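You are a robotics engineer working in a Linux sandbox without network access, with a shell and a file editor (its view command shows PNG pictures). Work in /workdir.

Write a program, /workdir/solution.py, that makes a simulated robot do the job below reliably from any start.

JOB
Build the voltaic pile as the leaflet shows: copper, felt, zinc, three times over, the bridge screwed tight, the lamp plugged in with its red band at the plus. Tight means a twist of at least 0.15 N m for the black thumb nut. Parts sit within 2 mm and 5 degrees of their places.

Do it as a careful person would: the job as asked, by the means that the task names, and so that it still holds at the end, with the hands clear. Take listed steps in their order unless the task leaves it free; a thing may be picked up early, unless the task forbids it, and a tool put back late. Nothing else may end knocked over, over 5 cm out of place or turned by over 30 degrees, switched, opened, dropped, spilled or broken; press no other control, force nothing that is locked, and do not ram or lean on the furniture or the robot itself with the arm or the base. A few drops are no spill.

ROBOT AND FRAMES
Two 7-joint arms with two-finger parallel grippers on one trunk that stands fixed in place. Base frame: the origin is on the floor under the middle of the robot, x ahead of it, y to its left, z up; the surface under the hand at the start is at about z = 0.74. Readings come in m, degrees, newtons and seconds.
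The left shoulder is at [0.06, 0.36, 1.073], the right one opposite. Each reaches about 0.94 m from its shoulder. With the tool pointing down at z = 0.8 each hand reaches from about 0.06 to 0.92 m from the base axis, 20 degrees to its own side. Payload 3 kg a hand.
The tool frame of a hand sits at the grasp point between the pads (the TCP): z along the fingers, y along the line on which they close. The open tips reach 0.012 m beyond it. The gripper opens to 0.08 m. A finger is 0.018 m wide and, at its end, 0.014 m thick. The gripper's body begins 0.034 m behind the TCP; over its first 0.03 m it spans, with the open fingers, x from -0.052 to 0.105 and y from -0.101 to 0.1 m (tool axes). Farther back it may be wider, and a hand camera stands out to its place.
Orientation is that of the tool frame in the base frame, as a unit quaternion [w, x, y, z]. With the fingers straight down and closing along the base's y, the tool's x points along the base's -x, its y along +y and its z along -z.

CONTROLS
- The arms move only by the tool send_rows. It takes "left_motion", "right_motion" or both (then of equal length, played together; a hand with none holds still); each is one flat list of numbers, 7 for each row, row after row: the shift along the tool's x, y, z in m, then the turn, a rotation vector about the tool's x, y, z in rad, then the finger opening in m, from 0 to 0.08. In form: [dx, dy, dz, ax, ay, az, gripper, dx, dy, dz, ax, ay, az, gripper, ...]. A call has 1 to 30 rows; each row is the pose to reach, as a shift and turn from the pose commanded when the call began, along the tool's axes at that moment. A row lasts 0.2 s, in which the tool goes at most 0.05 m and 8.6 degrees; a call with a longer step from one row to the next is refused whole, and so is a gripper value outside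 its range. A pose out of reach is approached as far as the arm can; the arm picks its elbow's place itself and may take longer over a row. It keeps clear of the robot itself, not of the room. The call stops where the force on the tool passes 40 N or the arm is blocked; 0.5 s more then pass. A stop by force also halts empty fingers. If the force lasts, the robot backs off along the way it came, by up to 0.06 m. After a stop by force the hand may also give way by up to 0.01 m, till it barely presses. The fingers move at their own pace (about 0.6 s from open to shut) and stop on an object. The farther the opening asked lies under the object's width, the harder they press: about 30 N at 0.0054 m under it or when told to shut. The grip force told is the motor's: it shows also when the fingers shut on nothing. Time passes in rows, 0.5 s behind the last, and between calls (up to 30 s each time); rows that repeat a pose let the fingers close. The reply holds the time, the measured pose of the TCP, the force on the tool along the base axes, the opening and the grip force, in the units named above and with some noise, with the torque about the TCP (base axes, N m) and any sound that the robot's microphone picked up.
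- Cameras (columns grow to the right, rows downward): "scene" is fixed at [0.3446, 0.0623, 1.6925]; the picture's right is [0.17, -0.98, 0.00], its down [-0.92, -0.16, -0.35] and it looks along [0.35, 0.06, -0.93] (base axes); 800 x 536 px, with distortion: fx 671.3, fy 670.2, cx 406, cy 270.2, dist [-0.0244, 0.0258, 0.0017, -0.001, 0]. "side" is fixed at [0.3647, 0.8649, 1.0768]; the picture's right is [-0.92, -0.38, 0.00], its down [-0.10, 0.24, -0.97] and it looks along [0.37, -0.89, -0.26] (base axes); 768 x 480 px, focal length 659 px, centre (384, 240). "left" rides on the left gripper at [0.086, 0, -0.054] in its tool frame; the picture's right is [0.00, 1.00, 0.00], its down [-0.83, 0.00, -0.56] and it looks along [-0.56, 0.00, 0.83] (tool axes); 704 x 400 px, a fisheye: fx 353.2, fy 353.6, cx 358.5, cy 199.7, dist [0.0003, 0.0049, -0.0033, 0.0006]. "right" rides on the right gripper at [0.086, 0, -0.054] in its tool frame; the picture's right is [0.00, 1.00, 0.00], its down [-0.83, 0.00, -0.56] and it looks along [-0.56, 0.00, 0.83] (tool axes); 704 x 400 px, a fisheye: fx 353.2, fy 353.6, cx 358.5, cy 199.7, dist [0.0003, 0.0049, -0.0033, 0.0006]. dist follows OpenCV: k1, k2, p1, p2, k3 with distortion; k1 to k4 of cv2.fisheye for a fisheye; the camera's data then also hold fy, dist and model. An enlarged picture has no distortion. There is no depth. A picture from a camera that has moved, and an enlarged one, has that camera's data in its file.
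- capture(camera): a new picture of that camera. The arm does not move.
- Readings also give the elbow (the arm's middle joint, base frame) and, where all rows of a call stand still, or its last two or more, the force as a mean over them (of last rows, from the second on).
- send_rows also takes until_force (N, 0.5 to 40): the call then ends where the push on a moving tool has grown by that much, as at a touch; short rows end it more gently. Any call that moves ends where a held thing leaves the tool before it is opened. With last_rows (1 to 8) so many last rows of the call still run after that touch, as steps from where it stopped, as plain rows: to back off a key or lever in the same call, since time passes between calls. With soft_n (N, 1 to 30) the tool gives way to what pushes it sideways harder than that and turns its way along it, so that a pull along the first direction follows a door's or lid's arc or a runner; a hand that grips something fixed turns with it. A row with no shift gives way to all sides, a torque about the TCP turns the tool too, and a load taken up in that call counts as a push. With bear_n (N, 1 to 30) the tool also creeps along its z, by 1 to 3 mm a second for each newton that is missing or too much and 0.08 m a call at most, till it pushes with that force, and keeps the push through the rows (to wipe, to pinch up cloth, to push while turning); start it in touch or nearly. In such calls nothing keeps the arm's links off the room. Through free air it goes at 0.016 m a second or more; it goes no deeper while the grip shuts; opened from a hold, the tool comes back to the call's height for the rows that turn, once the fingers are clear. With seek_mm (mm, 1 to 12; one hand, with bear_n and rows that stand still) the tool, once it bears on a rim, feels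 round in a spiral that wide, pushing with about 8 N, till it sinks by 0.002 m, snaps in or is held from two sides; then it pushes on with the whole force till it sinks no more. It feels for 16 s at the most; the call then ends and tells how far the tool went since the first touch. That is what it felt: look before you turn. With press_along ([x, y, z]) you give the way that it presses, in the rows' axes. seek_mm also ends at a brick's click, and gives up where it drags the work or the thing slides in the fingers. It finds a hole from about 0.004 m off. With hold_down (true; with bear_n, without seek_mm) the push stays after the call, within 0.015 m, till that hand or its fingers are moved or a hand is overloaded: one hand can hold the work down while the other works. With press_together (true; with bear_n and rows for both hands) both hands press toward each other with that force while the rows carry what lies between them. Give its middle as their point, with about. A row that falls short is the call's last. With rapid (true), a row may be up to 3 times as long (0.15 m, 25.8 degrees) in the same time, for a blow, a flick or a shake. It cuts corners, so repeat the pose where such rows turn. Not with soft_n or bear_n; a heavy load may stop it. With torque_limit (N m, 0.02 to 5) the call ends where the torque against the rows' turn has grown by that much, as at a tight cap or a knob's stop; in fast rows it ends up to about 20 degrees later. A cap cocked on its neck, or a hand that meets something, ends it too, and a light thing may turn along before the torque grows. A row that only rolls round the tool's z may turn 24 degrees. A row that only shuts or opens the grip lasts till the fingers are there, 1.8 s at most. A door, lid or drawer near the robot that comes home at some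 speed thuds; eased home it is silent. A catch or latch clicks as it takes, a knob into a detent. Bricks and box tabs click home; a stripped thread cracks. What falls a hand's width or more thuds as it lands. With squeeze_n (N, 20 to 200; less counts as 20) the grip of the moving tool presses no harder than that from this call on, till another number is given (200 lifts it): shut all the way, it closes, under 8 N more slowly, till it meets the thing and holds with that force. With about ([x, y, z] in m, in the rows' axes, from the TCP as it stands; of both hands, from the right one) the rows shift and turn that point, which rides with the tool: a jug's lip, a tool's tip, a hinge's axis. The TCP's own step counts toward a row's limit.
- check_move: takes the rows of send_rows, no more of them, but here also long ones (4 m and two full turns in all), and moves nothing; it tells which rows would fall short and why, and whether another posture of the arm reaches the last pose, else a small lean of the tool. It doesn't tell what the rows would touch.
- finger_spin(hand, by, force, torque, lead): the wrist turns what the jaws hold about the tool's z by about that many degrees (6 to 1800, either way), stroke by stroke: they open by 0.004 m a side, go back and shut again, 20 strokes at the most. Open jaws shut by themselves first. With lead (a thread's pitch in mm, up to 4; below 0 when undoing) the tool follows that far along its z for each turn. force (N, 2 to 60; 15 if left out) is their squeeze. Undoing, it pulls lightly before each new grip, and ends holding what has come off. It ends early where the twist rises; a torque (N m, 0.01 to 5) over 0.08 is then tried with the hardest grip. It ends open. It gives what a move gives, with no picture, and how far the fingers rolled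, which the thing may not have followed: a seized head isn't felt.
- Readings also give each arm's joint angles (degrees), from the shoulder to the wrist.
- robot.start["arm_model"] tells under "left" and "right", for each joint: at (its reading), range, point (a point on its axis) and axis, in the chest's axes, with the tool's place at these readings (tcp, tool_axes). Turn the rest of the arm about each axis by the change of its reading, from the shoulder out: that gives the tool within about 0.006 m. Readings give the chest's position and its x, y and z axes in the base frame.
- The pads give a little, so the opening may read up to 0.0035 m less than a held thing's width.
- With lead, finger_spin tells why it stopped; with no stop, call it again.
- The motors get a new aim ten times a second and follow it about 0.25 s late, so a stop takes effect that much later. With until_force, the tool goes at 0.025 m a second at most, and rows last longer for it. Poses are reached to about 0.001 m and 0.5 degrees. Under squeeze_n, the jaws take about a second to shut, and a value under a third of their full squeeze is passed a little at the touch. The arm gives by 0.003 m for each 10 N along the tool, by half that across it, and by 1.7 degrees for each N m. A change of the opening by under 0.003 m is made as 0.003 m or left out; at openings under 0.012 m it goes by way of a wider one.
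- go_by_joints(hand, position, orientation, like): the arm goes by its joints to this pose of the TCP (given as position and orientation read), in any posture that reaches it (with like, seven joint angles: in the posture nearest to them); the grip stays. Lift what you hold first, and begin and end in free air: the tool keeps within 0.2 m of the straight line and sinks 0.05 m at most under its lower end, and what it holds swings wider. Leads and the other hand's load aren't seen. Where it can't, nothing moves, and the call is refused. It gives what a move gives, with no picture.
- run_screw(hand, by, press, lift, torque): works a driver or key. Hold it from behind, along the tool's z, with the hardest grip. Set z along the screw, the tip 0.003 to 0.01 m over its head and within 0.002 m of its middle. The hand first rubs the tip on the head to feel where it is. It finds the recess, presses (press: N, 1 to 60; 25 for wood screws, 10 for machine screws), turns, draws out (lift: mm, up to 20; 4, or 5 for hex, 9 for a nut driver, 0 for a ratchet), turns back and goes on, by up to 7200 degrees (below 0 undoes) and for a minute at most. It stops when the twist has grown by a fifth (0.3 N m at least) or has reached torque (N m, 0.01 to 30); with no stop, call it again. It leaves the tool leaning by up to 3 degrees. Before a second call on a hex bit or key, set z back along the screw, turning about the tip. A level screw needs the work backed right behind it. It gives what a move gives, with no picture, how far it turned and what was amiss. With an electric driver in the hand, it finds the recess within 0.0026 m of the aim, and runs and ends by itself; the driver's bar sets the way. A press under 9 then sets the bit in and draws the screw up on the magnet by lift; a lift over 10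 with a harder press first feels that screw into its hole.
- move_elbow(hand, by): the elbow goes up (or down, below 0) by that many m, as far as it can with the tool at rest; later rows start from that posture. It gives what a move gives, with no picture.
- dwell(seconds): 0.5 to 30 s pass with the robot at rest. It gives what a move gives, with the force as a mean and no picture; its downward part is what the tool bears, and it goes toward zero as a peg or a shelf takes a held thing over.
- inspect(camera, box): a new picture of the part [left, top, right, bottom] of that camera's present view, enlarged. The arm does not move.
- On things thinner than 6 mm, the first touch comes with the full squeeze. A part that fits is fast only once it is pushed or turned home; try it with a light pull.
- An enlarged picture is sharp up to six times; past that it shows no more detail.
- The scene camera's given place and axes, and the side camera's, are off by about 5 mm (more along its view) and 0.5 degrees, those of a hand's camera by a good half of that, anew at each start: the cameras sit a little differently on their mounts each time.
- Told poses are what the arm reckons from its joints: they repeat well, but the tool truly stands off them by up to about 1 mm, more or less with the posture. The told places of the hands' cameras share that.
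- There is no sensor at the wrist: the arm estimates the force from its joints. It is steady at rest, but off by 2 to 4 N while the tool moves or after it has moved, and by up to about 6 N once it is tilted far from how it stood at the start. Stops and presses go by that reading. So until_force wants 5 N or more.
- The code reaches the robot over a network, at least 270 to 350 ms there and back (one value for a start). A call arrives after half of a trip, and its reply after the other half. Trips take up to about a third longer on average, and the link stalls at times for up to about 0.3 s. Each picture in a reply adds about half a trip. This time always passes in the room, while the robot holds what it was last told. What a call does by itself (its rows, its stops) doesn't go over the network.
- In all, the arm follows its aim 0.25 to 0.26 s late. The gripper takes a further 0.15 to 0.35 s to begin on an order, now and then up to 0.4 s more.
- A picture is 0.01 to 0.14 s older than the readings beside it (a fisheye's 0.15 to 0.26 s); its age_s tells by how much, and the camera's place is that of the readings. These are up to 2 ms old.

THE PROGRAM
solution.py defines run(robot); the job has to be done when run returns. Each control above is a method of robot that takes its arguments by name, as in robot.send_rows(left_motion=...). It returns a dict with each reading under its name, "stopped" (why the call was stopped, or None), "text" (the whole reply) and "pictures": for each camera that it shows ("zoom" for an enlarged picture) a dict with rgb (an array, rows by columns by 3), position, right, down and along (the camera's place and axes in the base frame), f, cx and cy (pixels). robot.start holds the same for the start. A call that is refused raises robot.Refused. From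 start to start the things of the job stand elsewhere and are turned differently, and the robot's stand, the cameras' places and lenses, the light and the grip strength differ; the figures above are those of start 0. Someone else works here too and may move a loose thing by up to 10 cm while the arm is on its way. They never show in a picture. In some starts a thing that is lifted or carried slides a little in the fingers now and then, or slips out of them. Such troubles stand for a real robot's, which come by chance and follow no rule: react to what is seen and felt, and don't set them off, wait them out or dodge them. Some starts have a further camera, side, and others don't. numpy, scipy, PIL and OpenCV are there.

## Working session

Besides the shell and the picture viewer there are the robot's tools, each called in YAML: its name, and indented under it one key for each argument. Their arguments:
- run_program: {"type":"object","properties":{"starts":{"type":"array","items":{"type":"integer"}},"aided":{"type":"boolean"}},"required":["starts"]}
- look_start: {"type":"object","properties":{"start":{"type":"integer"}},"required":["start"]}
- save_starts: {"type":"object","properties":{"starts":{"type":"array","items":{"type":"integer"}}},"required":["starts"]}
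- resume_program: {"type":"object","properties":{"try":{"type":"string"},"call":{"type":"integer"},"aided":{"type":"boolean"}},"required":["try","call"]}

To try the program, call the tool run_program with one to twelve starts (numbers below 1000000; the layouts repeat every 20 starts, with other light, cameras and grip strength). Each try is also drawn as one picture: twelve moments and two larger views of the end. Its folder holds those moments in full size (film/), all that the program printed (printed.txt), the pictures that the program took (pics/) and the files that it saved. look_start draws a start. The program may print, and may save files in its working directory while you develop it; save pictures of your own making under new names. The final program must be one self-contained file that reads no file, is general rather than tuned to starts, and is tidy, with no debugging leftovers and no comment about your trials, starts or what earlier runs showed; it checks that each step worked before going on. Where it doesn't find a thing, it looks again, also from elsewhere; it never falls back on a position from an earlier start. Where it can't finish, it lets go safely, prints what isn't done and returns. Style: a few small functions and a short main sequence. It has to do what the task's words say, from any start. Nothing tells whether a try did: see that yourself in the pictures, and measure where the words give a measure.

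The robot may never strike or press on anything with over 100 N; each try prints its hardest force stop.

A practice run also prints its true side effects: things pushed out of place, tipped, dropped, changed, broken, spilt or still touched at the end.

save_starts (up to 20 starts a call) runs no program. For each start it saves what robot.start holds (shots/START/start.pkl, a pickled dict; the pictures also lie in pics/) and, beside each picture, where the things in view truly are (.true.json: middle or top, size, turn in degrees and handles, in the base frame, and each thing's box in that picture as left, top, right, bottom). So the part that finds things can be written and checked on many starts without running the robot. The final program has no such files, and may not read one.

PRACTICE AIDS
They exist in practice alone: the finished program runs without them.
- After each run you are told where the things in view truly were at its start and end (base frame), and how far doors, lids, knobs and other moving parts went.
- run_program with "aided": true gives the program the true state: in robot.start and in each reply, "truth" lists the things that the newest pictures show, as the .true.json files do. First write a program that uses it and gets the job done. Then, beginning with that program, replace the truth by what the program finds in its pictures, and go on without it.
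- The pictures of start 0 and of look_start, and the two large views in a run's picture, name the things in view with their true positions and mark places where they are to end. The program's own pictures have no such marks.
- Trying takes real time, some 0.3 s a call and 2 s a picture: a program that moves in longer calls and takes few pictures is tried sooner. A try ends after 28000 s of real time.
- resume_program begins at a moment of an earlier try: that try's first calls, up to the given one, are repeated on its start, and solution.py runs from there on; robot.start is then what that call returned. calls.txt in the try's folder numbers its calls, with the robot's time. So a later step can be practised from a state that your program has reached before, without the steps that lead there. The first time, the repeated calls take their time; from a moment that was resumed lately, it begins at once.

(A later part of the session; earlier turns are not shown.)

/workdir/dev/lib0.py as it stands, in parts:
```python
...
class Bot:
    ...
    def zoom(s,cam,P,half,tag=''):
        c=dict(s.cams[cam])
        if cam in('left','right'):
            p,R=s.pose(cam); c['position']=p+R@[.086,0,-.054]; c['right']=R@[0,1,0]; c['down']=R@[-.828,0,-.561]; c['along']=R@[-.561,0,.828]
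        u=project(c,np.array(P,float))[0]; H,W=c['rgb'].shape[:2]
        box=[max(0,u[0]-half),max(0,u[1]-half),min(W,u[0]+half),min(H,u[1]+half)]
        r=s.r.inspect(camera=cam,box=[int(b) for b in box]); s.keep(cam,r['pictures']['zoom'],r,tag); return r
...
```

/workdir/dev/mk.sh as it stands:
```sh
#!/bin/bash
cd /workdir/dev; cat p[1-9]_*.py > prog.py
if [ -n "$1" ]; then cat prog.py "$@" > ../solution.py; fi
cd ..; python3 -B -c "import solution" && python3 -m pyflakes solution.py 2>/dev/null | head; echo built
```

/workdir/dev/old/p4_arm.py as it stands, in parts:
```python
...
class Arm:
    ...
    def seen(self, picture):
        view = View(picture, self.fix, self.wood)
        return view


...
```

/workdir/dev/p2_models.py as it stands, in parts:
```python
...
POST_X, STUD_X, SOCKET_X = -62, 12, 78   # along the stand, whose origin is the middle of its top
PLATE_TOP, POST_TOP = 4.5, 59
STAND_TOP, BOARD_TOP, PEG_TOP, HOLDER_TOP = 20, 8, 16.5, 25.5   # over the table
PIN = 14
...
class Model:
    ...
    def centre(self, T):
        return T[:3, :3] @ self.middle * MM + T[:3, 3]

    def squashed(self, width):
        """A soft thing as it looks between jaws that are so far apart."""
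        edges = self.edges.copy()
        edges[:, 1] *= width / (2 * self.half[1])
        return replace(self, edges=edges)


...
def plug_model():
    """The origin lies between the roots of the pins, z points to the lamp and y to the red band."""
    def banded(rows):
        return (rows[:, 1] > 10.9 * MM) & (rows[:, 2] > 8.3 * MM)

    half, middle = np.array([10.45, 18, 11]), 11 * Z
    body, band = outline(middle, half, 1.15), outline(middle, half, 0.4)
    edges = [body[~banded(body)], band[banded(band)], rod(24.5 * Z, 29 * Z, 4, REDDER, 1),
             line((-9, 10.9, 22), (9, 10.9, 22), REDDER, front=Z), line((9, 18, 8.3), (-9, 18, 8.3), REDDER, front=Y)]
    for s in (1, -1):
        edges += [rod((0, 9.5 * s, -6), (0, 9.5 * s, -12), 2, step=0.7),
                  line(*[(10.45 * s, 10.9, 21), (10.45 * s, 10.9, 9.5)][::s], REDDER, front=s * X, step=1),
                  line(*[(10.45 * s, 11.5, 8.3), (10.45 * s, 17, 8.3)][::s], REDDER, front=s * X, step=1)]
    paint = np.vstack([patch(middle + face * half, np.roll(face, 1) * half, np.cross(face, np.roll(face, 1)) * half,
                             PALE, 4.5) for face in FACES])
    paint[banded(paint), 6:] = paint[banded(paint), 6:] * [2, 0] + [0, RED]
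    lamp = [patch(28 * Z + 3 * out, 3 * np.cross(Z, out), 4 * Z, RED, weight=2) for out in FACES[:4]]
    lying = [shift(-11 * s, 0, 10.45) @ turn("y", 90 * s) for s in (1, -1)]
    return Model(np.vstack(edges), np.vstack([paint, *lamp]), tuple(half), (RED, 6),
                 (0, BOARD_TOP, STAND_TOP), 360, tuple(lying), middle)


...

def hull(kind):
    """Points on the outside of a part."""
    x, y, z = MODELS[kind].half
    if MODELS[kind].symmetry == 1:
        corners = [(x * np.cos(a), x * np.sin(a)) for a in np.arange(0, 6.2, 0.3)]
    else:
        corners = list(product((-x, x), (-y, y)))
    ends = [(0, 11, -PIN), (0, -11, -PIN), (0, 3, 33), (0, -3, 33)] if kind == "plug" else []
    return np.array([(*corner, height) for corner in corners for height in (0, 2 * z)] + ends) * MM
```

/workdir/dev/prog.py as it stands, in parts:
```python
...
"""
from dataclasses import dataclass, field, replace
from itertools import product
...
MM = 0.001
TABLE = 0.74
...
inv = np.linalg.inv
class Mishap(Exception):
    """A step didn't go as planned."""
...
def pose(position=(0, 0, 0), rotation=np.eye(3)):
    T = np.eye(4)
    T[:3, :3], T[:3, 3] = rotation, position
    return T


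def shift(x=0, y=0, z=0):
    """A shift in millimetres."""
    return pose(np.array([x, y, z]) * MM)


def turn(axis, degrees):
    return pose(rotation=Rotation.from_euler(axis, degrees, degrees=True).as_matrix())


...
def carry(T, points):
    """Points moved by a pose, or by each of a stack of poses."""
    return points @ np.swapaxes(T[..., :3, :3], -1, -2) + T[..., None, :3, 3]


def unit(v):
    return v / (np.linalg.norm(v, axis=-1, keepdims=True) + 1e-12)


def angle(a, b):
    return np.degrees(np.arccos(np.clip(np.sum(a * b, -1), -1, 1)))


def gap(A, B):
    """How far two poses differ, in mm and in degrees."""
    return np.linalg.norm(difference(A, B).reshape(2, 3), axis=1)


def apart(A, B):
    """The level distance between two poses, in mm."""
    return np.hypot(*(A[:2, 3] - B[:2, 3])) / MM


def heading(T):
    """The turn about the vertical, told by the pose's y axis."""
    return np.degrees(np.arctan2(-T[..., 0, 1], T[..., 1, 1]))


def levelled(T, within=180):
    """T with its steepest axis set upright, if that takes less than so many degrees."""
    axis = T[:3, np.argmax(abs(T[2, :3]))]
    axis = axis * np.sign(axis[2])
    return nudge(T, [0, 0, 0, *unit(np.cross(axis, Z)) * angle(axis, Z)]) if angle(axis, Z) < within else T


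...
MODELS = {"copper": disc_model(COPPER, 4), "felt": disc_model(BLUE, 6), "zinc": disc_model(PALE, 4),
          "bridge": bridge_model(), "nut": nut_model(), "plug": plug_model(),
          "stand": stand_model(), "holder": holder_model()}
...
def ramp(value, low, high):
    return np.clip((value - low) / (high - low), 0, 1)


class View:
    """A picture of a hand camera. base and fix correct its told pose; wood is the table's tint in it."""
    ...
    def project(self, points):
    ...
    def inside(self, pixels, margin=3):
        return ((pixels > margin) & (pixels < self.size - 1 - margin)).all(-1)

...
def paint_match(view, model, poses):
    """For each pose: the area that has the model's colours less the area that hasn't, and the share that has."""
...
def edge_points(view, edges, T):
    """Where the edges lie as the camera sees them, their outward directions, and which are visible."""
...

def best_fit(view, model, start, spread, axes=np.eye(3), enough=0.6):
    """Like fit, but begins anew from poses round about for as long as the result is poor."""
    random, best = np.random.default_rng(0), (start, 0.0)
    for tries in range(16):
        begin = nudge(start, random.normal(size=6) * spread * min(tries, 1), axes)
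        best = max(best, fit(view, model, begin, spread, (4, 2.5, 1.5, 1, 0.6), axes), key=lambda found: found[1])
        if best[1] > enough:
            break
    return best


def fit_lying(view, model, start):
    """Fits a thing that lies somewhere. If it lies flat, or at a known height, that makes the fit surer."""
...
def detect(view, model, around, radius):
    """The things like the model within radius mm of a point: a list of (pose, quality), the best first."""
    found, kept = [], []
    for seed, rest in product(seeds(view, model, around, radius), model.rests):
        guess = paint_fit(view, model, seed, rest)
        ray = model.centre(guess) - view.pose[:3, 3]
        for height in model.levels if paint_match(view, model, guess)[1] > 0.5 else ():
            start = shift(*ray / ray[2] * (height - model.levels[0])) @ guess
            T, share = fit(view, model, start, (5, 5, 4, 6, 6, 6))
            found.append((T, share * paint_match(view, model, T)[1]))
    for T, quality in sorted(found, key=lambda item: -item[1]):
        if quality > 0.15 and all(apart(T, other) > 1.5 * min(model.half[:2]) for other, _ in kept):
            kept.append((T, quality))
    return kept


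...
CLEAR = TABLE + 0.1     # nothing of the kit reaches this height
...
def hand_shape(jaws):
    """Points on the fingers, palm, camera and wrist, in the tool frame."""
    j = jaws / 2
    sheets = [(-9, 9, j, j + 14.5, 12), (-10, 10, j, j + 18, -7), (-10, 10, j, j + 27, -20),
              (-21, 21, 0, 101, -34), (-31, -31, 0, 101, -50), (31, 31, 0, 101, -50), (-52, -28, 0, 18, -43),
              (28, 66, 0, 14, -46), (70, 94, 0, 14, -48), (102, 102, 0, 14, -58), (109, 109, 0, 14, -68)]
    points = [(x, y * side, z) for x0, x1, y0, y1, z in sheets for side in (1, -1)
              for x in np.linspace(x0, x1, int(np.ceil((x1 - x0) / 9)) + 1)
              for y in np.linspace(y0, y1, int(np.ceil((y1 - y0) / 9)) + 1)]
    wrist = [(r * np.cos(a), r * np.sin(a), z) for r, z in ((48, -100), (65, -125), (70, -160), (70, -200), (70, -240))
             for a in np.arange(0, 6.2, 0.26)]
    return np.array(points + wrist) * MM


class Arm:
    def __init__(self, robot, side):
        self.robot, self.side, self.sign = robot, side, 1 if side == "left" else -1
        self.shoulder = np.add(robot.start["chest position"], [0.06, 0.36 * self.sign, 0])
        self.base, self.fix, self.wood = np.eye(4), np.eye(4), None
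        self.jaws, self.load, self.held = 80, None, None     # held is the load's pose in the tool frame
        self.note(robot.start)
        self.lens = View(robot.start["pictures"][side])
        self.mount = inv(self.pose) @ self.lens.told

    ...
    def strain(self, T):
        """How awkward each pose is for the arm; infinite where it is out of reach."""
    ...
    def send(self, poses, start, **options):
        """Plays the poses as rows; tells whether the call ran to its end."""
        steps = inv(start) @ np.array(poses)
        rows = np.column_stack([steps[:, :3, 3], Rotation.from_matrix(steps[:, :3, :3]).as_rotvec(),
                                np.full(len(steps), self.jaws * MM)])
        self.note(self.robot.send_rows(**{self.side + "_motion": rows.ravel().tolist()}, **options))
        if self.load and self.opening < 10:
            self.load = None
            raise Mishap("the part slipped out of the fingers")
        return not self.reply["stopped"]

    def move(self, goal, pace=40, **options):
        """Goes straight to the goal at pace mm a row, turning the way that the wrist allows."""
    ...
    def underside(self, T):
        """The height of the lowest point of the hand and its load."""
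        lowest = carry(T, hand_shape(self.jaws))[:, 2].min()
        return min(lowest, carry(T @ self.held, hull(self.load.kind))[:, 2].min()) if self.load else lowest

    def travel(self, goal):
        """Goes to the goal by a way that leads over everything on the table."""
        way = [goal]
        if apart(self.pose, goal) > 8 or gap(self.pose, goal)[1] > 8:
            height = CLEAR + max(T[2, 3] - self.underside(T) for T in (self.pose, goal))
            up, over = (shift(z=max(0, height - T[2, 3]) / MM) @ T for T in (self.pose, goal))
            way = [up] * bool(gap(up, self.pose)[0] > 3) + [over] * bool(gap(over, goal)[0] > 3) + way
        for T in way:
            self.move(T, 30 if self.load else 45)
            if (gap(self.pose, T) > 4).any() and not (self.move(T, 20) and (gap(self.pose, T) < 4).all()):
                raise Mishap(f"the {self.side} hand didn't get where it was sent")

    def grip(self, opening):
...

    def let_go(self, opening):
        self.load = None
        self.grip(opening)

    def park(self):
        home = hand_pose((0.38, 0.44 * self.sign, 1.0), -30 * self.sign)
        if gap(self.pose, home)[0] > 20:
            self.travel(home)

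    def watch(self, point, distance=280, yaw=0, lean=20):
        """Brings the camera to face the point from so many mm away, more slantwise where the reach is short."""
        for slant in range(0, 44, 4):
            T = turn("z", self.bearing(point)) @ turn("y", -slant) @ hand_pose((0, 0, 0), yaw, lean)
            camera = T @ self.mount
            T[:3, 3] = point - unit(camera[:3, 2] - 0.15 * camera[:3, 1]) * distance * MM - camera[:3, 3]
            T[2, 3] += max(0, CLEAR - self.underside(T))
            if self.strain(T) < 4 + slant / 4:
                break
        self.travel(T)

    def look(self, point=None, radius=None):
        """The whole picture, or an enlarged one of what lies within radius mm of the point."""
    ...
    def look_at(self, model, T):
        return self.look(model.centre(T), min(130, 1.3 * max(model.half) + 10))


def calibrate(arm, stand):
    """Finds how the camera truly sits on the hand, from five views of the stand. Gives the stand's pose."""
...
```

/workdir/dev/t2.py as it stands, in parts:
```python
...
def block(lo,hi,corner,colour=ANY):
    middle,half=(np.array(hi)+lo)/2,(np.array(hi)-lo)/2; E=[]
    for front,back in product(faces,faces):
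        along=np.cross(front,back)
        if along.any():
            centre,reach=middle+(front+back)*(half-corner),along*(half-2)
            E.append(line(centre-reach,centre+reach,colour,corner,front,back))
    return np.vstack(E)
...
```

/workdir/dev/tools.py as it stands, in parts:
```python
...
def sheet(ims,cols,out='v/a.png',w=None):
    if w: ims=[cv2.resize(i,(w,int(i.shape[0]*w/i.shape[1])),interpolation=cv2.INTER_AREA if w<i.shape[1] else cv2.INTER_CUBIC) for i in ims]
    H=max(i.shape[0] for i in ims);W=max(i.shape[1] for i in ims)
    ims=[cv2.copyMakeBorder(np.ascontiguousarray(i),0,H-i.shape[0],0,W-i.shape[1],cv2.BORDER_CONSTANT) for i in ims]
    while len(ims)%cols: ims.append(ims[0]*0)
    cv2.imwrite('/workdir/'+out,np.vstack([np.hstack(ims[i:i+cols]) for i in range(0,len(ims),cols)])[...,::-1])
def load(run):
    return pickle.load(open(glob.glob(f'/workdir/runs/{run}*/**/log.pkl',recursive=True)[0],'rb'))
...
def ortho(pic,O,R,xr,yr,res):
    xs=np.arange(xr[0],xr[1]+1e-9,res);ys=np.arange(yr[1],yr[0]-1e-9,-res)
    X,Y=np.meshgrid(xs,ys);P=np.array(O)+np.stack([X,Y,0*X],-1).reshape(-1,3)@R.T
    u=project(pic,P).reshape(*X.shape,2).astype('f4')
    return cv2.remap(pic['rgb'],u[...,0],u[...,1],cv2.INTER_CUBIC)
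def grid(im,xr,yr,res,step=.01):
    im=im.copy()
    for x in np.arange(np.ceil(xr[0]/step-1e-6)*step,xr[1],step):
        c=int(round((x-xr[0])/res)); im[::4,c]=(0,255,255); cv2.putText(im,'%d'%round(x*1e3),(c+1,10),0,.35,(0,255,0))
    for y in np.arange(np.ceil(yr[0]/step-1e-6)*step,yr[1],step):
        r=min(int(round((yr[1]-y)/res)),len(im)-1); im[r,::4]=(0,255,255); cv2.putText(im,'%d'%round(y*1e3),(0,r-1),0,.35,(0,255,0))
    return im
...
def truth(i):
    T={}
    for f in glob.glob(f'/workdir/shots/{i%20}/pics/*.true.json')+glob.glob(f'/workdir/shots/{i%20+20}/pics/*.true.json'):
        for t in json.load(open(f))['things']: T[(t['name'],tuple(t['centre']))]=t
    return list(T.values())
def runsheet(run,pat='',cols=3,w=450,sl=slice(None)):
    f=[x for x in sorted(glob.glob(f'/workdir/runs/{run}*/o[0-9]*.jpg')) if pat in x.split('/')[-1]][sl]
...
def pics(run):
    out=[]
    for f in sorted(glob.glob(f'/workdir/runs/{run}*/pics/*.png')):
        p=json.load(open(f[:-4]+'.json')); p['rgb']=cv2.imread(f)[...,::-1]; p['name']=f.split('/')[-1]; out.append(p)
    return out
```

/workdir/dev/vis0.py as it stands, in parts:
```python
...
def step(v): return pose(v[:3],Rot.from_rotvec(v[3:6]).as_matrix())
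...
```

```bash
cd /workdir/dev; python3 - <<'E'
s=open('tools.py').read()
s=s.replace("    return list(T.values())\n","""    out=[]
    for t in T.values():
        if not any(o['name']==t['name'] and np.hypot(*np.subtract(o['centre'],t['centre'])[:2])<.01 for o in out): out.append(t)
    return out
def overlay(view,items,text=''):
    import prog as P
    im=np.clip(view.image,0,255).astype(np.uint8).copy()
    for model,T in items:
        p,o,vis=P.edge_points(view,model.edges,T)
        for u in view.project(p)[vis]:
            if abs(u).max()<5000: cv2.circle(im,(int(round(u[0]*16)),int(round(u[1]*16))),10,(0,255,0),-1,cv2.LINE_AA,4)
    return im
def crop(im,u,r,text=''):
    im=cv2.resize(cv2.getRectSubPix(im,(2*r,2*r),tuple(map(float,u))),(300,300),interpolation=cv2.INTER_CUBIC); cv2.putText(im,text,(3,15),0,.5,(255,255,0),1); return im
""")
open('tools.py','w').write(s)
E
cat > ev3.py <<'E'
import time
from tools import *
import prog as P
ims=[];M=P.MODELS['plug']
for d in sorted(glob.glob(f'../runs/024*')):
    i=int(d.split('start')[1]); cal=pickle.load(open(d+'/cal.pkl','rb')); ps=[p for p in pics(d.split('/')[-1]) if not p['name'].startswith('000')]
    t=np.array([t['centre'] for t in truth(i) if 'plug' in t['name']][0])
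    for p in ps[22:]:
        v=P.View(p,*cal['right']); u=v.project(t)
        if v.inside(u,35) and (u[1]<v.size[1]*.7):
            t0=time.time(); D=P.detect(v,M,t,50)
            ims.append(crop(overlay(v,[(M,T) for T,q in D[:1]]),u,int(v.focal[0]*.14),f'{i} {[round(float(q),2) for T,q in D]} {time.time()-t0:.1f}s'))
sheet(ims,6)
E
python3 ev3.py
```

```text
(no output)
```

View /workdir/v/a.png

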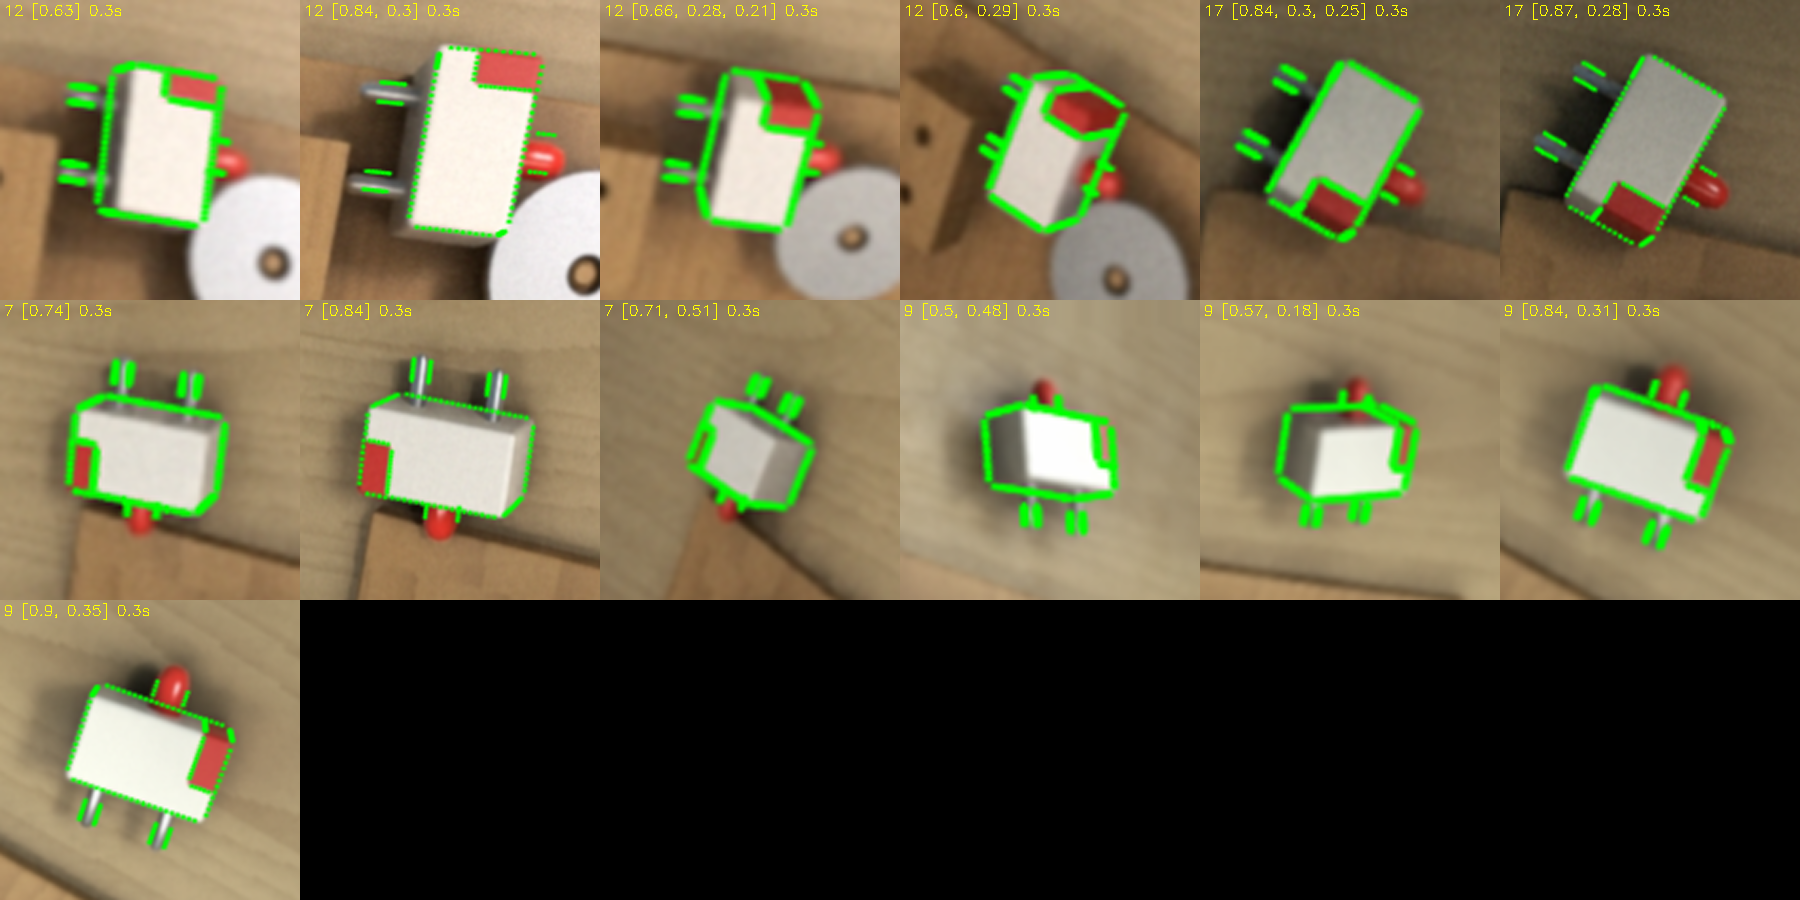

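```bash
cd /workdir; grep -h -i -A1 "twist\|too hard\|rolled" runs/01[678]*/printed.txt | cut -c1-420 | head -8; cd dev; python3 - <<'E'
s=open('p3_vision.py').read()
s=s.replace("all(apart(T, other) > 1.5 * min(model.half[:2]) for other, _ in kept)","not any(model.overlap(T, other) for other, _ in kept)").replace("quality > 0.15","quality > 0.3")
s=s.replace("enough=0.6","enough=0.7")
open('p3_vision.py','w').write(s)
s=open('p2_models.py').read()
s=s.replace('''    def squashed(''','''    def overlap(self, A, B):
        return np.linalg.norm(self.centre(A) - self.centre(B)) < 1.6 * min(self.half[:2]) * MM

    def squashed(''')
s=s.replace('''    lying = [shift(-11 * s, 0, 10.45) @ turn("y", 90 * s) for s in (1, -1)]
''','''    lying = [shift(-11 * s, 0, 10.45) @ turn("y", 90 * s) for s in (1, -1)]
    lying += [shift(0, 11 * s, 18) @ turn("x", 90 * s) for s in (1, -1)]
''')
s=s.replace('''def hull(kind):
    """Points on the outside of a part."""
    x, y, z = MODELS[kind].half
    if MODELS[kind].symmetry == 1:
        corners = [(x * np.cos(a), x * np.sin(a)) for a in np.arange(0, 6.2, 0.3)]
    else:
        corners = list(product((-x, x), (-y, y)))
    ends = [(0, 11, -PIN), (0, -11, -PIN), (0, 3, 33), (0, -3, 33)] if kind == "plug" else []
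    return np.array([(*corner, height) for corner in corners for height in (0, 2 * z)] + ends) * MM
''','''def block(x, y, z=0):
    return np.array(list(product((-x, x), (-y, y), (0, z)))) * MM


def drum(radius, z=0):
    return np.array([(radius * np.cos(a), radius * np.sin(a), h) for a in np.arange(0, 6.2, 0.3) for h in (0, z)]) * MM


def solids(kind):
    """A part as sets of points that span its convex pieces."""
    x, y, z = MODELS[kind].half
    body = drum(x, 2 * z) if MODELS[kind].symmetry == 1 else block(x, y, 2 * z)
    return [body, block(2, 11.5, -PIN), drum(4, 33)] if kind == "plug" else [body]
''')
open('p2_models.py','w').write(s)
s=open('p4_arm.py').read()
s=s.replace("carry(T @ self.held, hull(self.load.kind))[:, 2].min()) if self.load else lowest","carry(T @ self.held, np.vstack(solids(self.load)))[:, 2].min()) if self.load else lowest")
s=s.replace("(-9, 9, j, j + 14.5, 12)","(-9, 9, j - 5, j + 14.5, 12)")
s=s.replace('''        self.jaws, self.load, self.held = 80, None, None     # held is the load's pose in the tool frame''','''        self.jaws, self.load, self.held = 80, None, None     # the kind of part in the hand, and its pose there''')
s=s.replace('''        if self.load and self.opening < 10:''','''        if self.load and (self.opening < 10 or self.reply[self.side + "_grasp_force"] < 1):''')
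s=s.replace('''    def travel(self, goal):
        """Goes to the goal by a way that leads over everything on the table."""
        way = [goal]
        if apart(self.pose, goal) > 8 or gap(self.pose, goal)[1] > 8:
            height = CLEAR + max(T[2, 3] - self.underside(T) for T in (self.pose, goal))
            up, over = (shift(z=max(0, height - T[2, 3]) / MM) @ T for T in (self.pose, goal))
            way = [up] * bool(gap(up, self.pose)[0] > 3) + [over] * bool(gap(over, goal)[0] > 3) + way
        for T in way:
            self.move(T, 30 if self.load else 45)
            if (gap(self.pose, T) > 4).any() and not (self.move(T, 20) and (gap(self.pose, T) < 4).all()):
                raise Mishap(f"the {self.side} hand didn't get where it was sent")
''','''    def reach(self, goal):
        for pace in (30 if self.load else 45, 20):
            self.move(goal, pace)
            if (gap(self.pose, goal) < 4).all():
                return
        raise Mishap(f"the {self.side} hand didn't get where it was sent")

    def travel(self, goal, jaws=None):
        """Goes to the goal by a way that leads over everything on the table; empty jaws open on the way."""
        height = CLEAR + max(T[2, 3] - self.underside(T) for T in (self.pose, goal))
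        up, over = (shift(z=max(0, height - T[2, 3]) / MM) @ T for T in (self.pose, goal))
        far = apart(self.pose, goal) > 8 or gap(self.pose, goal)[1] > 8
        if far and gap(up, self.pose)[0] > 3:
            self.reach(up)
        if jaws and not self.load:
            self.jaws = jaws
        if far and gap(over, goal)[0] > 3:
            self.reach(over)
        self.reach(goal)
''')
s=s.replace('''                break
        self.travel(T)
''','''                break
        self.travel(T, 80)
''')
s=s.replace('''    def let_go(self, opening):
        self.load = None
        self.grip(opening)
''','''    def let_go(self):
        self.load = None
        self.grip(min(80, self.opening + 13))
''')
open('p4_arm.py','w').write(s)
E
cat > p5_bench.py <<'E'
# ---------------------------------------------------------------- what stands and lies where

@dataclass(eq=False)
class Part:
    kind: str
    pose: np.ndarray


def leaflet_steps():
    """The parts in the order in which they go on, each with its seat on the stand."""
    steps, height = [], PLATE_TOP
    for kind in ("copper", "felt", "zinc") * 3:
        steps.append(Part(kind, shift(POST_X, 0, height)))
        height += 2 * MODELS[kind].half[2]
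    steps.append(Part("bridge", shift((POST_X + STUD_X) / 2, 0, height)))
    steps += [Part("nut", shift(x, 0, height + 4)) for x in (POST_X, STUD_X)]
    return steps + [Part("plug", shift(SOCKET_X))]


class Relief:
    """The heights of the things on the table. Behind them the leaflet leans back from x = wall."""
    CORNER, CELL = np.array([0.1, -0.9]), 2 * MM

    def __init__(self, things, wall):
        heights = np.full((900, 550), TABLE, np.float32)
        for points in sorted(things, key=lambda points: points[:, 2].max()):
            cv2.fillConvexPoly(heights, cv2.convexHull(self.cells(points)), points[:, 2].max())
        slope = TABLE + 1.25 * (self.CORNER[0] + np.arange(550) * self.CELL - wall)
        heights = np.maximum(heights, slope.astype(np.float32))
        self.layers = [cv2.dilate(heights, cv2.getStructuringElement(cv2.MORPH_ELLIPSE, (n, n))) for n in (3, 7)]

    def cells(self, points):
        return np.clip((points[..., :2] - self.CORNER) / self.CELL + 0.5, 0, (549, 899)).astype(np.int32)

    def room(self, poses, points):
        """For each pose, the least height of the points over what is under them (mm): closely and widely taken."""
        points = carry(poses.astype(np.float32), points.astype(np.float32))
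        col, row = np.moveaxis(self.cells(points), -1, 0)
        return [(points[..., 2] - layer[row, col]).min(-1) / MM for layer in self.layers]


class Bench:
    """The two arms, and all that they have seen."""

    def __init__(self, robot):
        self.arms = [Arm(robot, "left"), Arm(robot, "right")]
        self.todo, self.placed, self.loose = leaflet_steps(), [], []
        self.stand, self.holder, self.boards, self.wall = None, None, [], 1.0
        self.failed, self.last_seen = [], np.array([0.65, -0.4, TABLE])

    def use(self, arm):
        for other in self.arms:
            if other is not arm:
                other.park()
        return arm

    def get_ready(self):
        for arm in self.arms:
            self.use(arm).watch(np.array([0.47, 0.2 * arm.sign, TABLE]))
            arm.wood = arm.look().wood
            self.stand = keep_trying(lambda: calibrate(arm, self.find_stand(arm)), 3)
        self.search()
        self.note_boards()

    def find_stand(self, arm):
        for x, y, yaw in ((0.65, 0.08, 0), (0.6, -0.05, 30), (0.6, 0.2, -30), (0.5, 0.08, 0)):
            spot = np.array([x, y, TABLE])
            arm.watch(spot, 300, yaw)
            for T, _ in detect(arm.look(), MODELS["stand"], spot, 280):
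                T = levelled(T)
                T, share = best_fit(arm.look_at(MODELS["stand"], T), MODELS["stand"], T, np.array([3, 3, 3, 1, 1, 2]), enough=0.5)
                if share > 0.35:
                    return levelled(T)
        raise Mishap("the stand isn't to be seen")

    def missing(self):
        known = [part.kind for part in self.loose] + [arm.load for arm in self.arms]
        return Counter(step.kind for step in self.todo) - Counter(known)

    def search(self):
        """Looks the table over, beginning where something was last seen, till all parts are accounted for."""
        inner = [np.array([x, y, TABLE]) for x in (0.54, 0.73) for y in (-0.32, -0.14, 0.04, 0.22, 0.4)]
        outer = [np.array([x, y, TABLE]) for x in (0.37, 0.63, 0.8) for y in (-0.45, -0.23, -0.05, 0.13, 0.31, 0.53)]
        for spots, yaw in (([self.last_seen] * bool(self.boards), 0), (inner, 0), (outer, 40)):
            for spot in sorted(spots, key=lambda spot: np.linalg.norm((spot - self.last_seen) * [1, 2, 0])):
                if not self.missing():
                    return
                self.scan(spot, yaw)

    def scan(self, spot, yaw):
        """Renews what is known of the loose parts round a spot."""
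        arm = self.use(self.arms[int(spot[1] < 0.1)])
        arm.watch(spot, yaw=yaw * -arm.sign)
        view, found = arm.look(spot, 150), []
        for kind in {step.kind for step in self.todo}:
            model = MODELS[kind]
            for T, quality in detect(view, model, spot, 150):
                known = [part for part in self.loose if part.kind == kind and gap(part.pose, T)[0] < 6]
                if known or self.on_post(T):
                    found += known
                    continue
                close = arm.look_at(model, T)
                T, share = fit_lying(close, model, T)
                if share * paint_match(close, model, T)[1] > 0.45:
                    found.append(Part(kind, T))
        self.loose = [part for part in self.loose if part not in found and apart(part.pose, pose(spot)) > 90
                      and not any(MODELS[part.kind].overlap(part.pose, new.pose) for new in found)] + found

    def on_post(self, T):
        return any(apart(T, self.stand @ shift(x)) < 15 for x in (POST_X, STUD_X))

    def note_boards(self):
        """The boards, their pegs and the plug's holder are where the parts first lie on them."""
        for part in self.loose:
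            foot = pose([*part.pose[:2, 3], TABLE])
            if part.kind == "bridge":
                foot = foot @ turn("z", (heading(part.pose) + 90) % 180 - 90)
                self.holder = foot @ shift(-119, -4.5, HOLDER_TOP) @ turn("z", 90)
                self.boards += [carry(foot @ shift(-50, 15), block(111, 91, BOARD_TOP)), carry(self.holder, block(15, 22))]
                self.boards += [carry(foot @ shift(x), block(4, 17, 23)) for x in (-26.5, 21.5)]
            elif part.kind in ("copper", "felt", "zinc"):
                self.boards += [carry(foot, block(38, 38, BOARD_TOP)), carry(foot, drum(11, 21))]
        self.wall = max([points[:, 0].max() + 0.012 for points in self.boards] + [self.stand[0, 3] + 0.11])

    def relief(self, without=None):
        things = [carry(self.stand, block(110, 60)), carry(self.stand @ shift(STUD_X), drum(8, 46.5))]
        things += [carry(self.stand @ shift(x), drum(4, POST_TOP)) for x in (POST_X, STUD_X)]
        things += [carry(self.stand @ step.pose, solid) for step in self.placed for solid in solids(step.kind)]
        things += [carry(part.pose, solid) for part in self.loose if part is not without for solid in solids(part.kind)]
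        return Relief(things + self.boards, self.wall)


def keep_trying(action, times):
    for _ in range(times - 1):
        try:
            return action()
        except Mishap as mishap:
            print(f"Trying again: {mishap}.")
    return action()


# ---------------------------------------------------------------- choosing hands and grips

def grips(kind):
    """The ways to hold a part: poses of the tool in the part's frame, and how little each one is liked."""
    model = MODELS[kind]
    if kind == "plug":
        ways = product(range(0, 360, 90), range(0, 360, 10), (5.5, 3, 0.5))
    else:
        ways = product((0,), (0, -10, 10, -20, 20), (3.5,) if kind == "nut" else (4, model.half[2] - 1))
    poses, dislikes = [], []
    for yaw, lean, bite in ways:     # the fingertips go bite mm past the part's middle
        poses.append(shift(*model.middle) @ turn("z", yaw) @ turn("y", 180 + lean) @ shift(z=bite - 12))
        dislikes.append(0.2 * abs(bite - 3.5) + (yaw % 180 > 0))
    return np.array(poses), np.array(dislikes)


def jaws_for(kind, grip):
    """The opening that clears the part."""
    return 2 * abs(grip[..., :3, 1]) @ MODELS[kind].half + 12


class Route:
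    """The ways to get a part to its seat. It may be put down and taken anew on the bare table in front,
    to change hands or the grip, and the plug also upright in its holder."""

    def __init__(self, bench, step, source=None):
        self.bench, self.kind, self.relief = bench, step.kind, bench.relief(source)
        model = MODELS[step.kind]
        self.turns = np.array([turn("z", a) for a in range(0, 360, max(model.symmetry, 15))])
        seat = step.pose if step.kind in ("nut", "plug") else shift(step.pose[0, 3] / MM, 0, POST_TOP - 9.5)
        stops = [("seat", bench.stand @ seat)]
        if step.kind == "plug" and bench.holder is not None:
            stops += [("holder", bench.holder @ shift(z=3) @ turn("z", a)) for a in (0, 180)]
        for y in (-0.18, 0.03, 0.24):
            spots = [pose((x, y, TABLE)) for x in (0.47, 0.41)]
            free = [T for T in spots if self.relief.room(T, np.vstack([drum(r) for r in range(0, 70, 10)]))[1] > -1]
            stops += [("table", T @ turn("z", a) @ rest)
                      for T, a, rest in product(free[:1], range(0, model.symmetry, 30), model.rests)]
        self.names, self.stops = np.array([name for name, _ in stops]), np.array([T for _, T in stops])
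        self.grips, dislikes = grips(step.kind)
        costs = np.array([self.stop_costs(arm, self.grips).min(1) for arm in bench.arms])     # arm, stop, grip
        self.to_go = np.where(self.names == "seat", 0, np.inf)
        for _ in range(4):
            self.in_hand = (costs + self.to_go[:, None]).min(1) + dislikes
            self.to_go = np.minimum(self.to_go, 6 + (costs + self.in_hand[:, None]).min((0, 2)))

    def costs(self, arm, places, grips):
        """How awkward it is to hold the part at each place, in each of its like turns, with each grip."""
        hands = places[:, None, None] @ self.turns[:, None] @ grips
        costs = arm.strain(hands)
        jaws = np.broadcast_to(jaws_for(self.kind, grips).round(), costs.shape)
        for opening in np.unique(jaws):
            open_to = np.isfinite(costs) & (jaws == opening)
            close, wide = self.relief.room(hands[open_to], hand_shape(opening))
            costs[open_to] += np.where(close > 0.4, 2 * ramp(wide, 0.4, -2) + 0.5 * ramp(wide, 4, 0), np.inf)
        for side, T in self.bench.failed:
            near = (np.linalg.norm(hands[..., :3, 3] - T[:3, 3], axis=-1) < 0.02) & (angle(hands[..., :3, 0], T[:3, 0]) < 25)
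            costs += 3 * near * (side == arm.side)
        return costs

    def stop_costs(self, arm, grips):
        costs = self.costs(arm, self.stops, grips)
        tilt = angle(grips[:, :3, 2], -Z)
        centred = np.linalg.norm(grips[:, :2, 3], axis=1) < 2 * MM
        costs[0] += np.where((tilt < 4) & centred if self.kind == "nut" else tilt < 32, 0, np.inf)
        return costs

    def best_pick(self, part):
        """The cost, the arm and the grip for taking the part from where it lies."""
        costs = np.array([self.costs(arm, part.pose[None], self.grips)[0] for arm in self.bench.arms])
        costs += self.in_hand[:, None]
        arm, copy, grip = np.unravel_index(costs.argmin(), costs.shape)
        return costs.min(), self.bench.arms[arm], self.turns[copy] @ self.grips[grip]

    def best_stop(self, arm):
        """Where the part in the hand should go next: the stop's name and the part's pose there."""
        costs = self.stop_costs(arm, inv(arm.held)[None])[..., 0] + self.to_go[:, None]
        stop, copy = np.unravel_index(costs.argmin(), costs.shape)
        return (self.names[stop], self.stops[stop] @ self.turns[copy]) if np.isfinite(costs.min()) else (None, None)


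E
sed -i 's/^from dataclasses import/from collections import Counter\nfrom dataclasses import/' p1_geometry.py; ./mk.sh; cat > ev4.py <<'E'
import time
from tools import *
import prog as P
from prog import *
KN={'copper disc':'copper','felt disc':'felt','zinc disc':'zinc','brass bridge':'bridge','black thumb nut':'nut','lamp plug':'plug'}
def world(i):
    s=pickle.load(open(f'../shots/{i}/start.pkl','rb'))
    class R: start=s
    B=Bench(R)
    for t in truth(i):
        c=np.array(t['centre'])
        if t['name']=='pile stand': B.stand=pose([*c[:2],.76])@turn('z',t['yaw'])
        if t['name'] in KN:
            k=KN[t['name']]; z={'nut':.748,'plug':.748 if i==12 else .74}.get(k,.7565)
            T=pose([*c[:2],z])@turn('z',t['yaw'])
            if k=='plug': T=pose([*c[:2],z])@turn('z',{12:90}.get(i,t['yaw']))@MODELS[k].rests[0]
            B.loose.append(Part(k,T))
    B.note_boards(); return B
for i in map(int,sys.argv[1:]):
    B=world(i); out=[]; t0=time.time()
    while B.todo:
        st=B.todo[0]; line=st.kind[0]+':'
        for leg in range(5):
            opts=[(Route(B,st,p),p) for p in B.loose if p.kind==st.kind]
            (c,arm,g),R,p=min([(R.best_pick(p),R,p) for R,p in opts],key=lambda o:o[0][0])
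            if not np.isfinite(c): line+='IMPOSSIBLE'; B.loose.remove(p); break
            H=p.pose@g; arm.held=inv(g); name,T=R.best_stop(arm); H2=T@g; B.loose.remove(p)
            f=lambda H:('%d'%angle(H[:3,2],-Z) if angle(H[:3,2],-Z)>1 else '')
            line+=f"{arm.side[0].upper()}{f(H)}>{name[0] if name!='seat' else ''}{f(H2)}"+('x' if abs(g[0,1])>.9 and st.kind=='plug' else '')
            if leg==0: c0=c
            if name=='seat': break
            B.loose.append(Part(st.kind,T@shift(z=-3*(name=='holder'))))
            if st.kind!='plug': B.loose=[q for q in B.loose if q.kind!=st.kind]+[B.loose[-1]]+[Part(q.kind,q.pose) for q in B.loose[:-1] if q.kind==st.kind]
        out.append(line+(f'({c0:.0f})' if c0>3 else '')); B.placed.append(B.todo.pop(0))
    print(i,' '.join(out),f'{time.time()-t0:.0f}s',flush=True)
E
export OMP_NUM_THREADS=1; python3 ev4.py 0 1 2 3 4 5 6 7 8 9 > /tmp/a & python3 ev4.py 10 11 12 13 14 15 16 17 18 19 > /tmp/b; wait; cat /tmp/a /tmp/b
```

```text
    ['fingers rolled: 720.0', 'strokes: 6']
[1.73 0.91 3.63 0.   0.   0.  ]
--
    ['fingers rolled: 720.0', 'strokes: 6']
[1.35 1.13 5.72 0.   0.   0.  ]
--
spin r [687.1  72.3 825. ] F [0.1, -0.4, -0.5] T [0.08, 0.34, -0.05] o 38.5 0.1 the twist at the wrist rose to the torque asked for
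    ['fingers rolled: 642.0', 'strokes: 7', 'stopped: the twist at the wrist rose to the torque asked for']
built
0 c:L> f:L> z:L> c:L> f:L> z:L> c:R> f:R9>9 z:L> b:R> n:R> n:R> p:R50>h39L9>9(15) 2s
1 c:L> f:L> z:L> c:L> f:L> z:L> c:L> f:R> z:L> b:IMPOSSIBLE n:R> n:R> p:L50>h39L>(15) 1s
2 c:L> f:R> z:R> c:R> f:L> z:L> c:L> f:L> z:L> b:R> n:R> n:R> p:R30>h59R9>9(19) 2s
3 c:L> f:L> z:L> c:L> f:L> z:L> c:R> f:R> z:L> b:R> n:R> n:R> p:R40>h49L9>9(14) 2s
4 c:L> f:L> z:L> c:L> f:L> z:L> c:L> f:R> z:R> b:L20>20(5) n:R> n:R>tL>(6) p:R>tL50>h39L>(23) 2s
5 c:R> f:L> z:L> c:R> f:R> z:R> c:L> f:L> z:L> b:R> n:R> n:R> p:R40>h49R>(15) 2s
6 c:L> f:L> z:L> c:L> f:L> z:L> c:R> f:R> z:L> b:R> n:R> n:R> p:R40>h49L9>9(15) 2s
7 c:L> f:L> z:L> c:L> f:L> z:R> c:R> f:R> z:L> b:R> n:R> n:R> p:IMPOSSIBLE 1s
8 c:R> f:L> z:L> c:L> f:L> z:L> c:L> f:R> z:R> b:R>(3) n:R> n:R> p:L50>h39L>(14) 2s
9 c:L> f:L> z:L> c:L> f:L> z:L> c:L> f:L20>20 z:L> b:IMPOSSIBLE n:R>tL>(7) n:R9>t9L>(7) p:R50>h39L9>10(15) 2s
10 c:L> f:L> z:L> c:L> f:L> z:L> c:L> f:R20>20 z:L> b:R>tL>(8) n:R>tL>(6) n:R9>t9L>(7) p:R50>h39L>(15) 2s
11 c:R> f:L> z:L> c:L> f:L> z:L> c:L> f:R> z:L> b:R> n:R> n:R> p:R40>h49L9>10(17) 2s
12 c:R> f:L> z:L> c:L> f:R> z:R> c:L> f:L> z:L> b:R> n:R> n:R> p:R40>h49R>(15) 1s
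13 c:R> f:L> z:R> c:L> f:L> z:L> c:L> f:R> z:L> b:R> n:R> n:R> p:R30>h59R>(16) 1s
14 c:L> f:L> z:L> c:L> f:L> z:L> c:L> f:R9>9 z:L> b:R> n:R> n:R> p:R40>h49R>(17) 1s
15 c:L> f:L> z:R> c:R> f:L> z:L> c:L> f:R> z:L> b:R> n:R> n:R> p:R40>h49R>(15) 2s
16 c:L> f:R> z:R> c:L> f:L> z:L> c:L> f:L> z:L> b:R> n:R> n:R> p:R50>h39R>(17) 1s
17 c:L> f:L> z:L> c:R> f:L> z:R> c:L> f:R> z:L> b:R>(3) n:R> n:R> p:L50>h39R9>9(15) 1s
18 c:L> f:L> z:L> c:R> f:R> z:R> c:L> f:L> z:L> b:R> n:R> n:R> p:L>tR40>h49R>(21) 2s
19 c:L> f:L> z:L> c:L> f:L> z:L> c:L> f:R> z:L> b:R> n:R> n:R> p:L50>h39L>(15) 2s
```

```bash
cd /workdir/dev; ls ../runs/022_start0/pics ../runs/022_start0/film | tr '\n' ' '; python3 - <<'E'
from tools import *
fs=sorted(glob.glob('../runs/022_start0/pics/*zoom.png'))
a=cv2.imread(fs[-2])[...,::-1]
s=pickle.load(open('../shots/0/start.pkl','rb'))
b=cv2.imread(sorted(glob.glob('../runs/022_start0/film/*'))[-4])[...,::-1]
sheet([a,b],2,w=900)
E
```

```text
../runs/022_start0/film: 00_1004s.png 01_1004s.png 02_1004s.png 03_1059s.png 04_1059s.png 05_1059s.png 06_1059s.png 07_1059s.png 08_1059s.png 09_1061s.png 10_1061s.png 11_1061s.png  ../runs/022_start0/pics: 331_zoom.json 331_zoom.png 334_zoom.json 334_zoom.png 340_zoom.json 340_zoom.png 344_zoom.json 344_zoom.png 345_zoom.json 345_zoom.png 350_zoom.json 350_zoom.png 354_zoom.json 354_zoom.png 
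```

View /workdir/v/a.png

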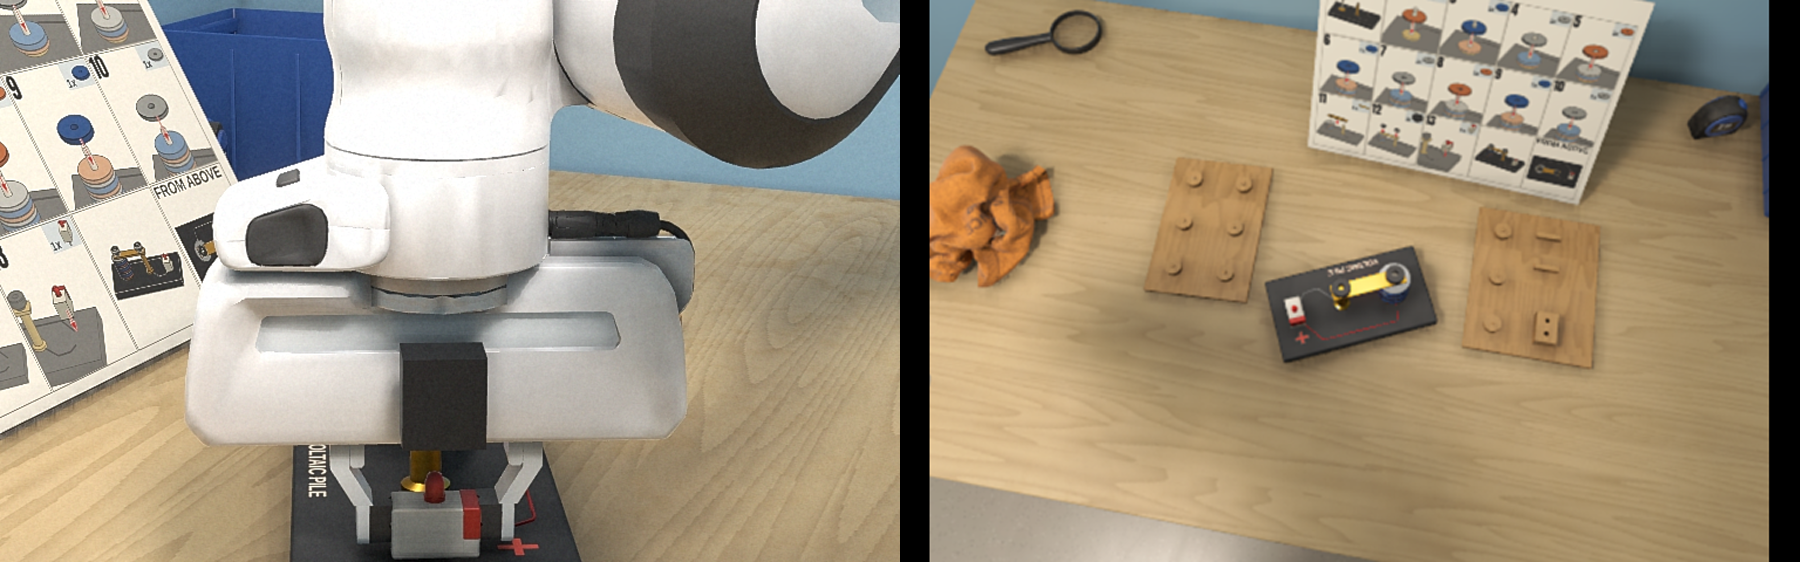

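```bash
cd /workdir/dev; python3 - <<'E'
from tools import *
import prog as P
ims=[]
for i in range(40):
    s=pickle.load(open(f'../shots/{i}/start.pkl','rb'))
    if 'side' not in s['pictures']: continue
    v=P.View(s['pictures']['side'])
    for h in('left','right'):
        class R: start=s
        A=P.Arm(R,h); c=(A.pose@P.shift(40,0,-45))[:3,3]; u=v.project(c); d=c-v.pose[:3,3]
        if v.inside(u,60) and abs(P.unit(d)@A.pose[:3,1])>.93 and len(ims)<4:
            ims.append(grid(ortho(s['pictures']['side'],A.pose[:3,3],np.column_stack([A.pose[:3,0],-A.pose[:3,2],A.pose[:3,1]]),(-.07,.13),(-.02,.13),.0003),(-.07,.13),(-.02,.13),.0003,.02)); print(i,h,np.linalg.norm(d))
sheet(ims,2)
E
```

```text
4 left 0.5904511397464877
6 right 1.050793189071743
7 left 0.6069768618606965
9 left 0.4680045862228003
```

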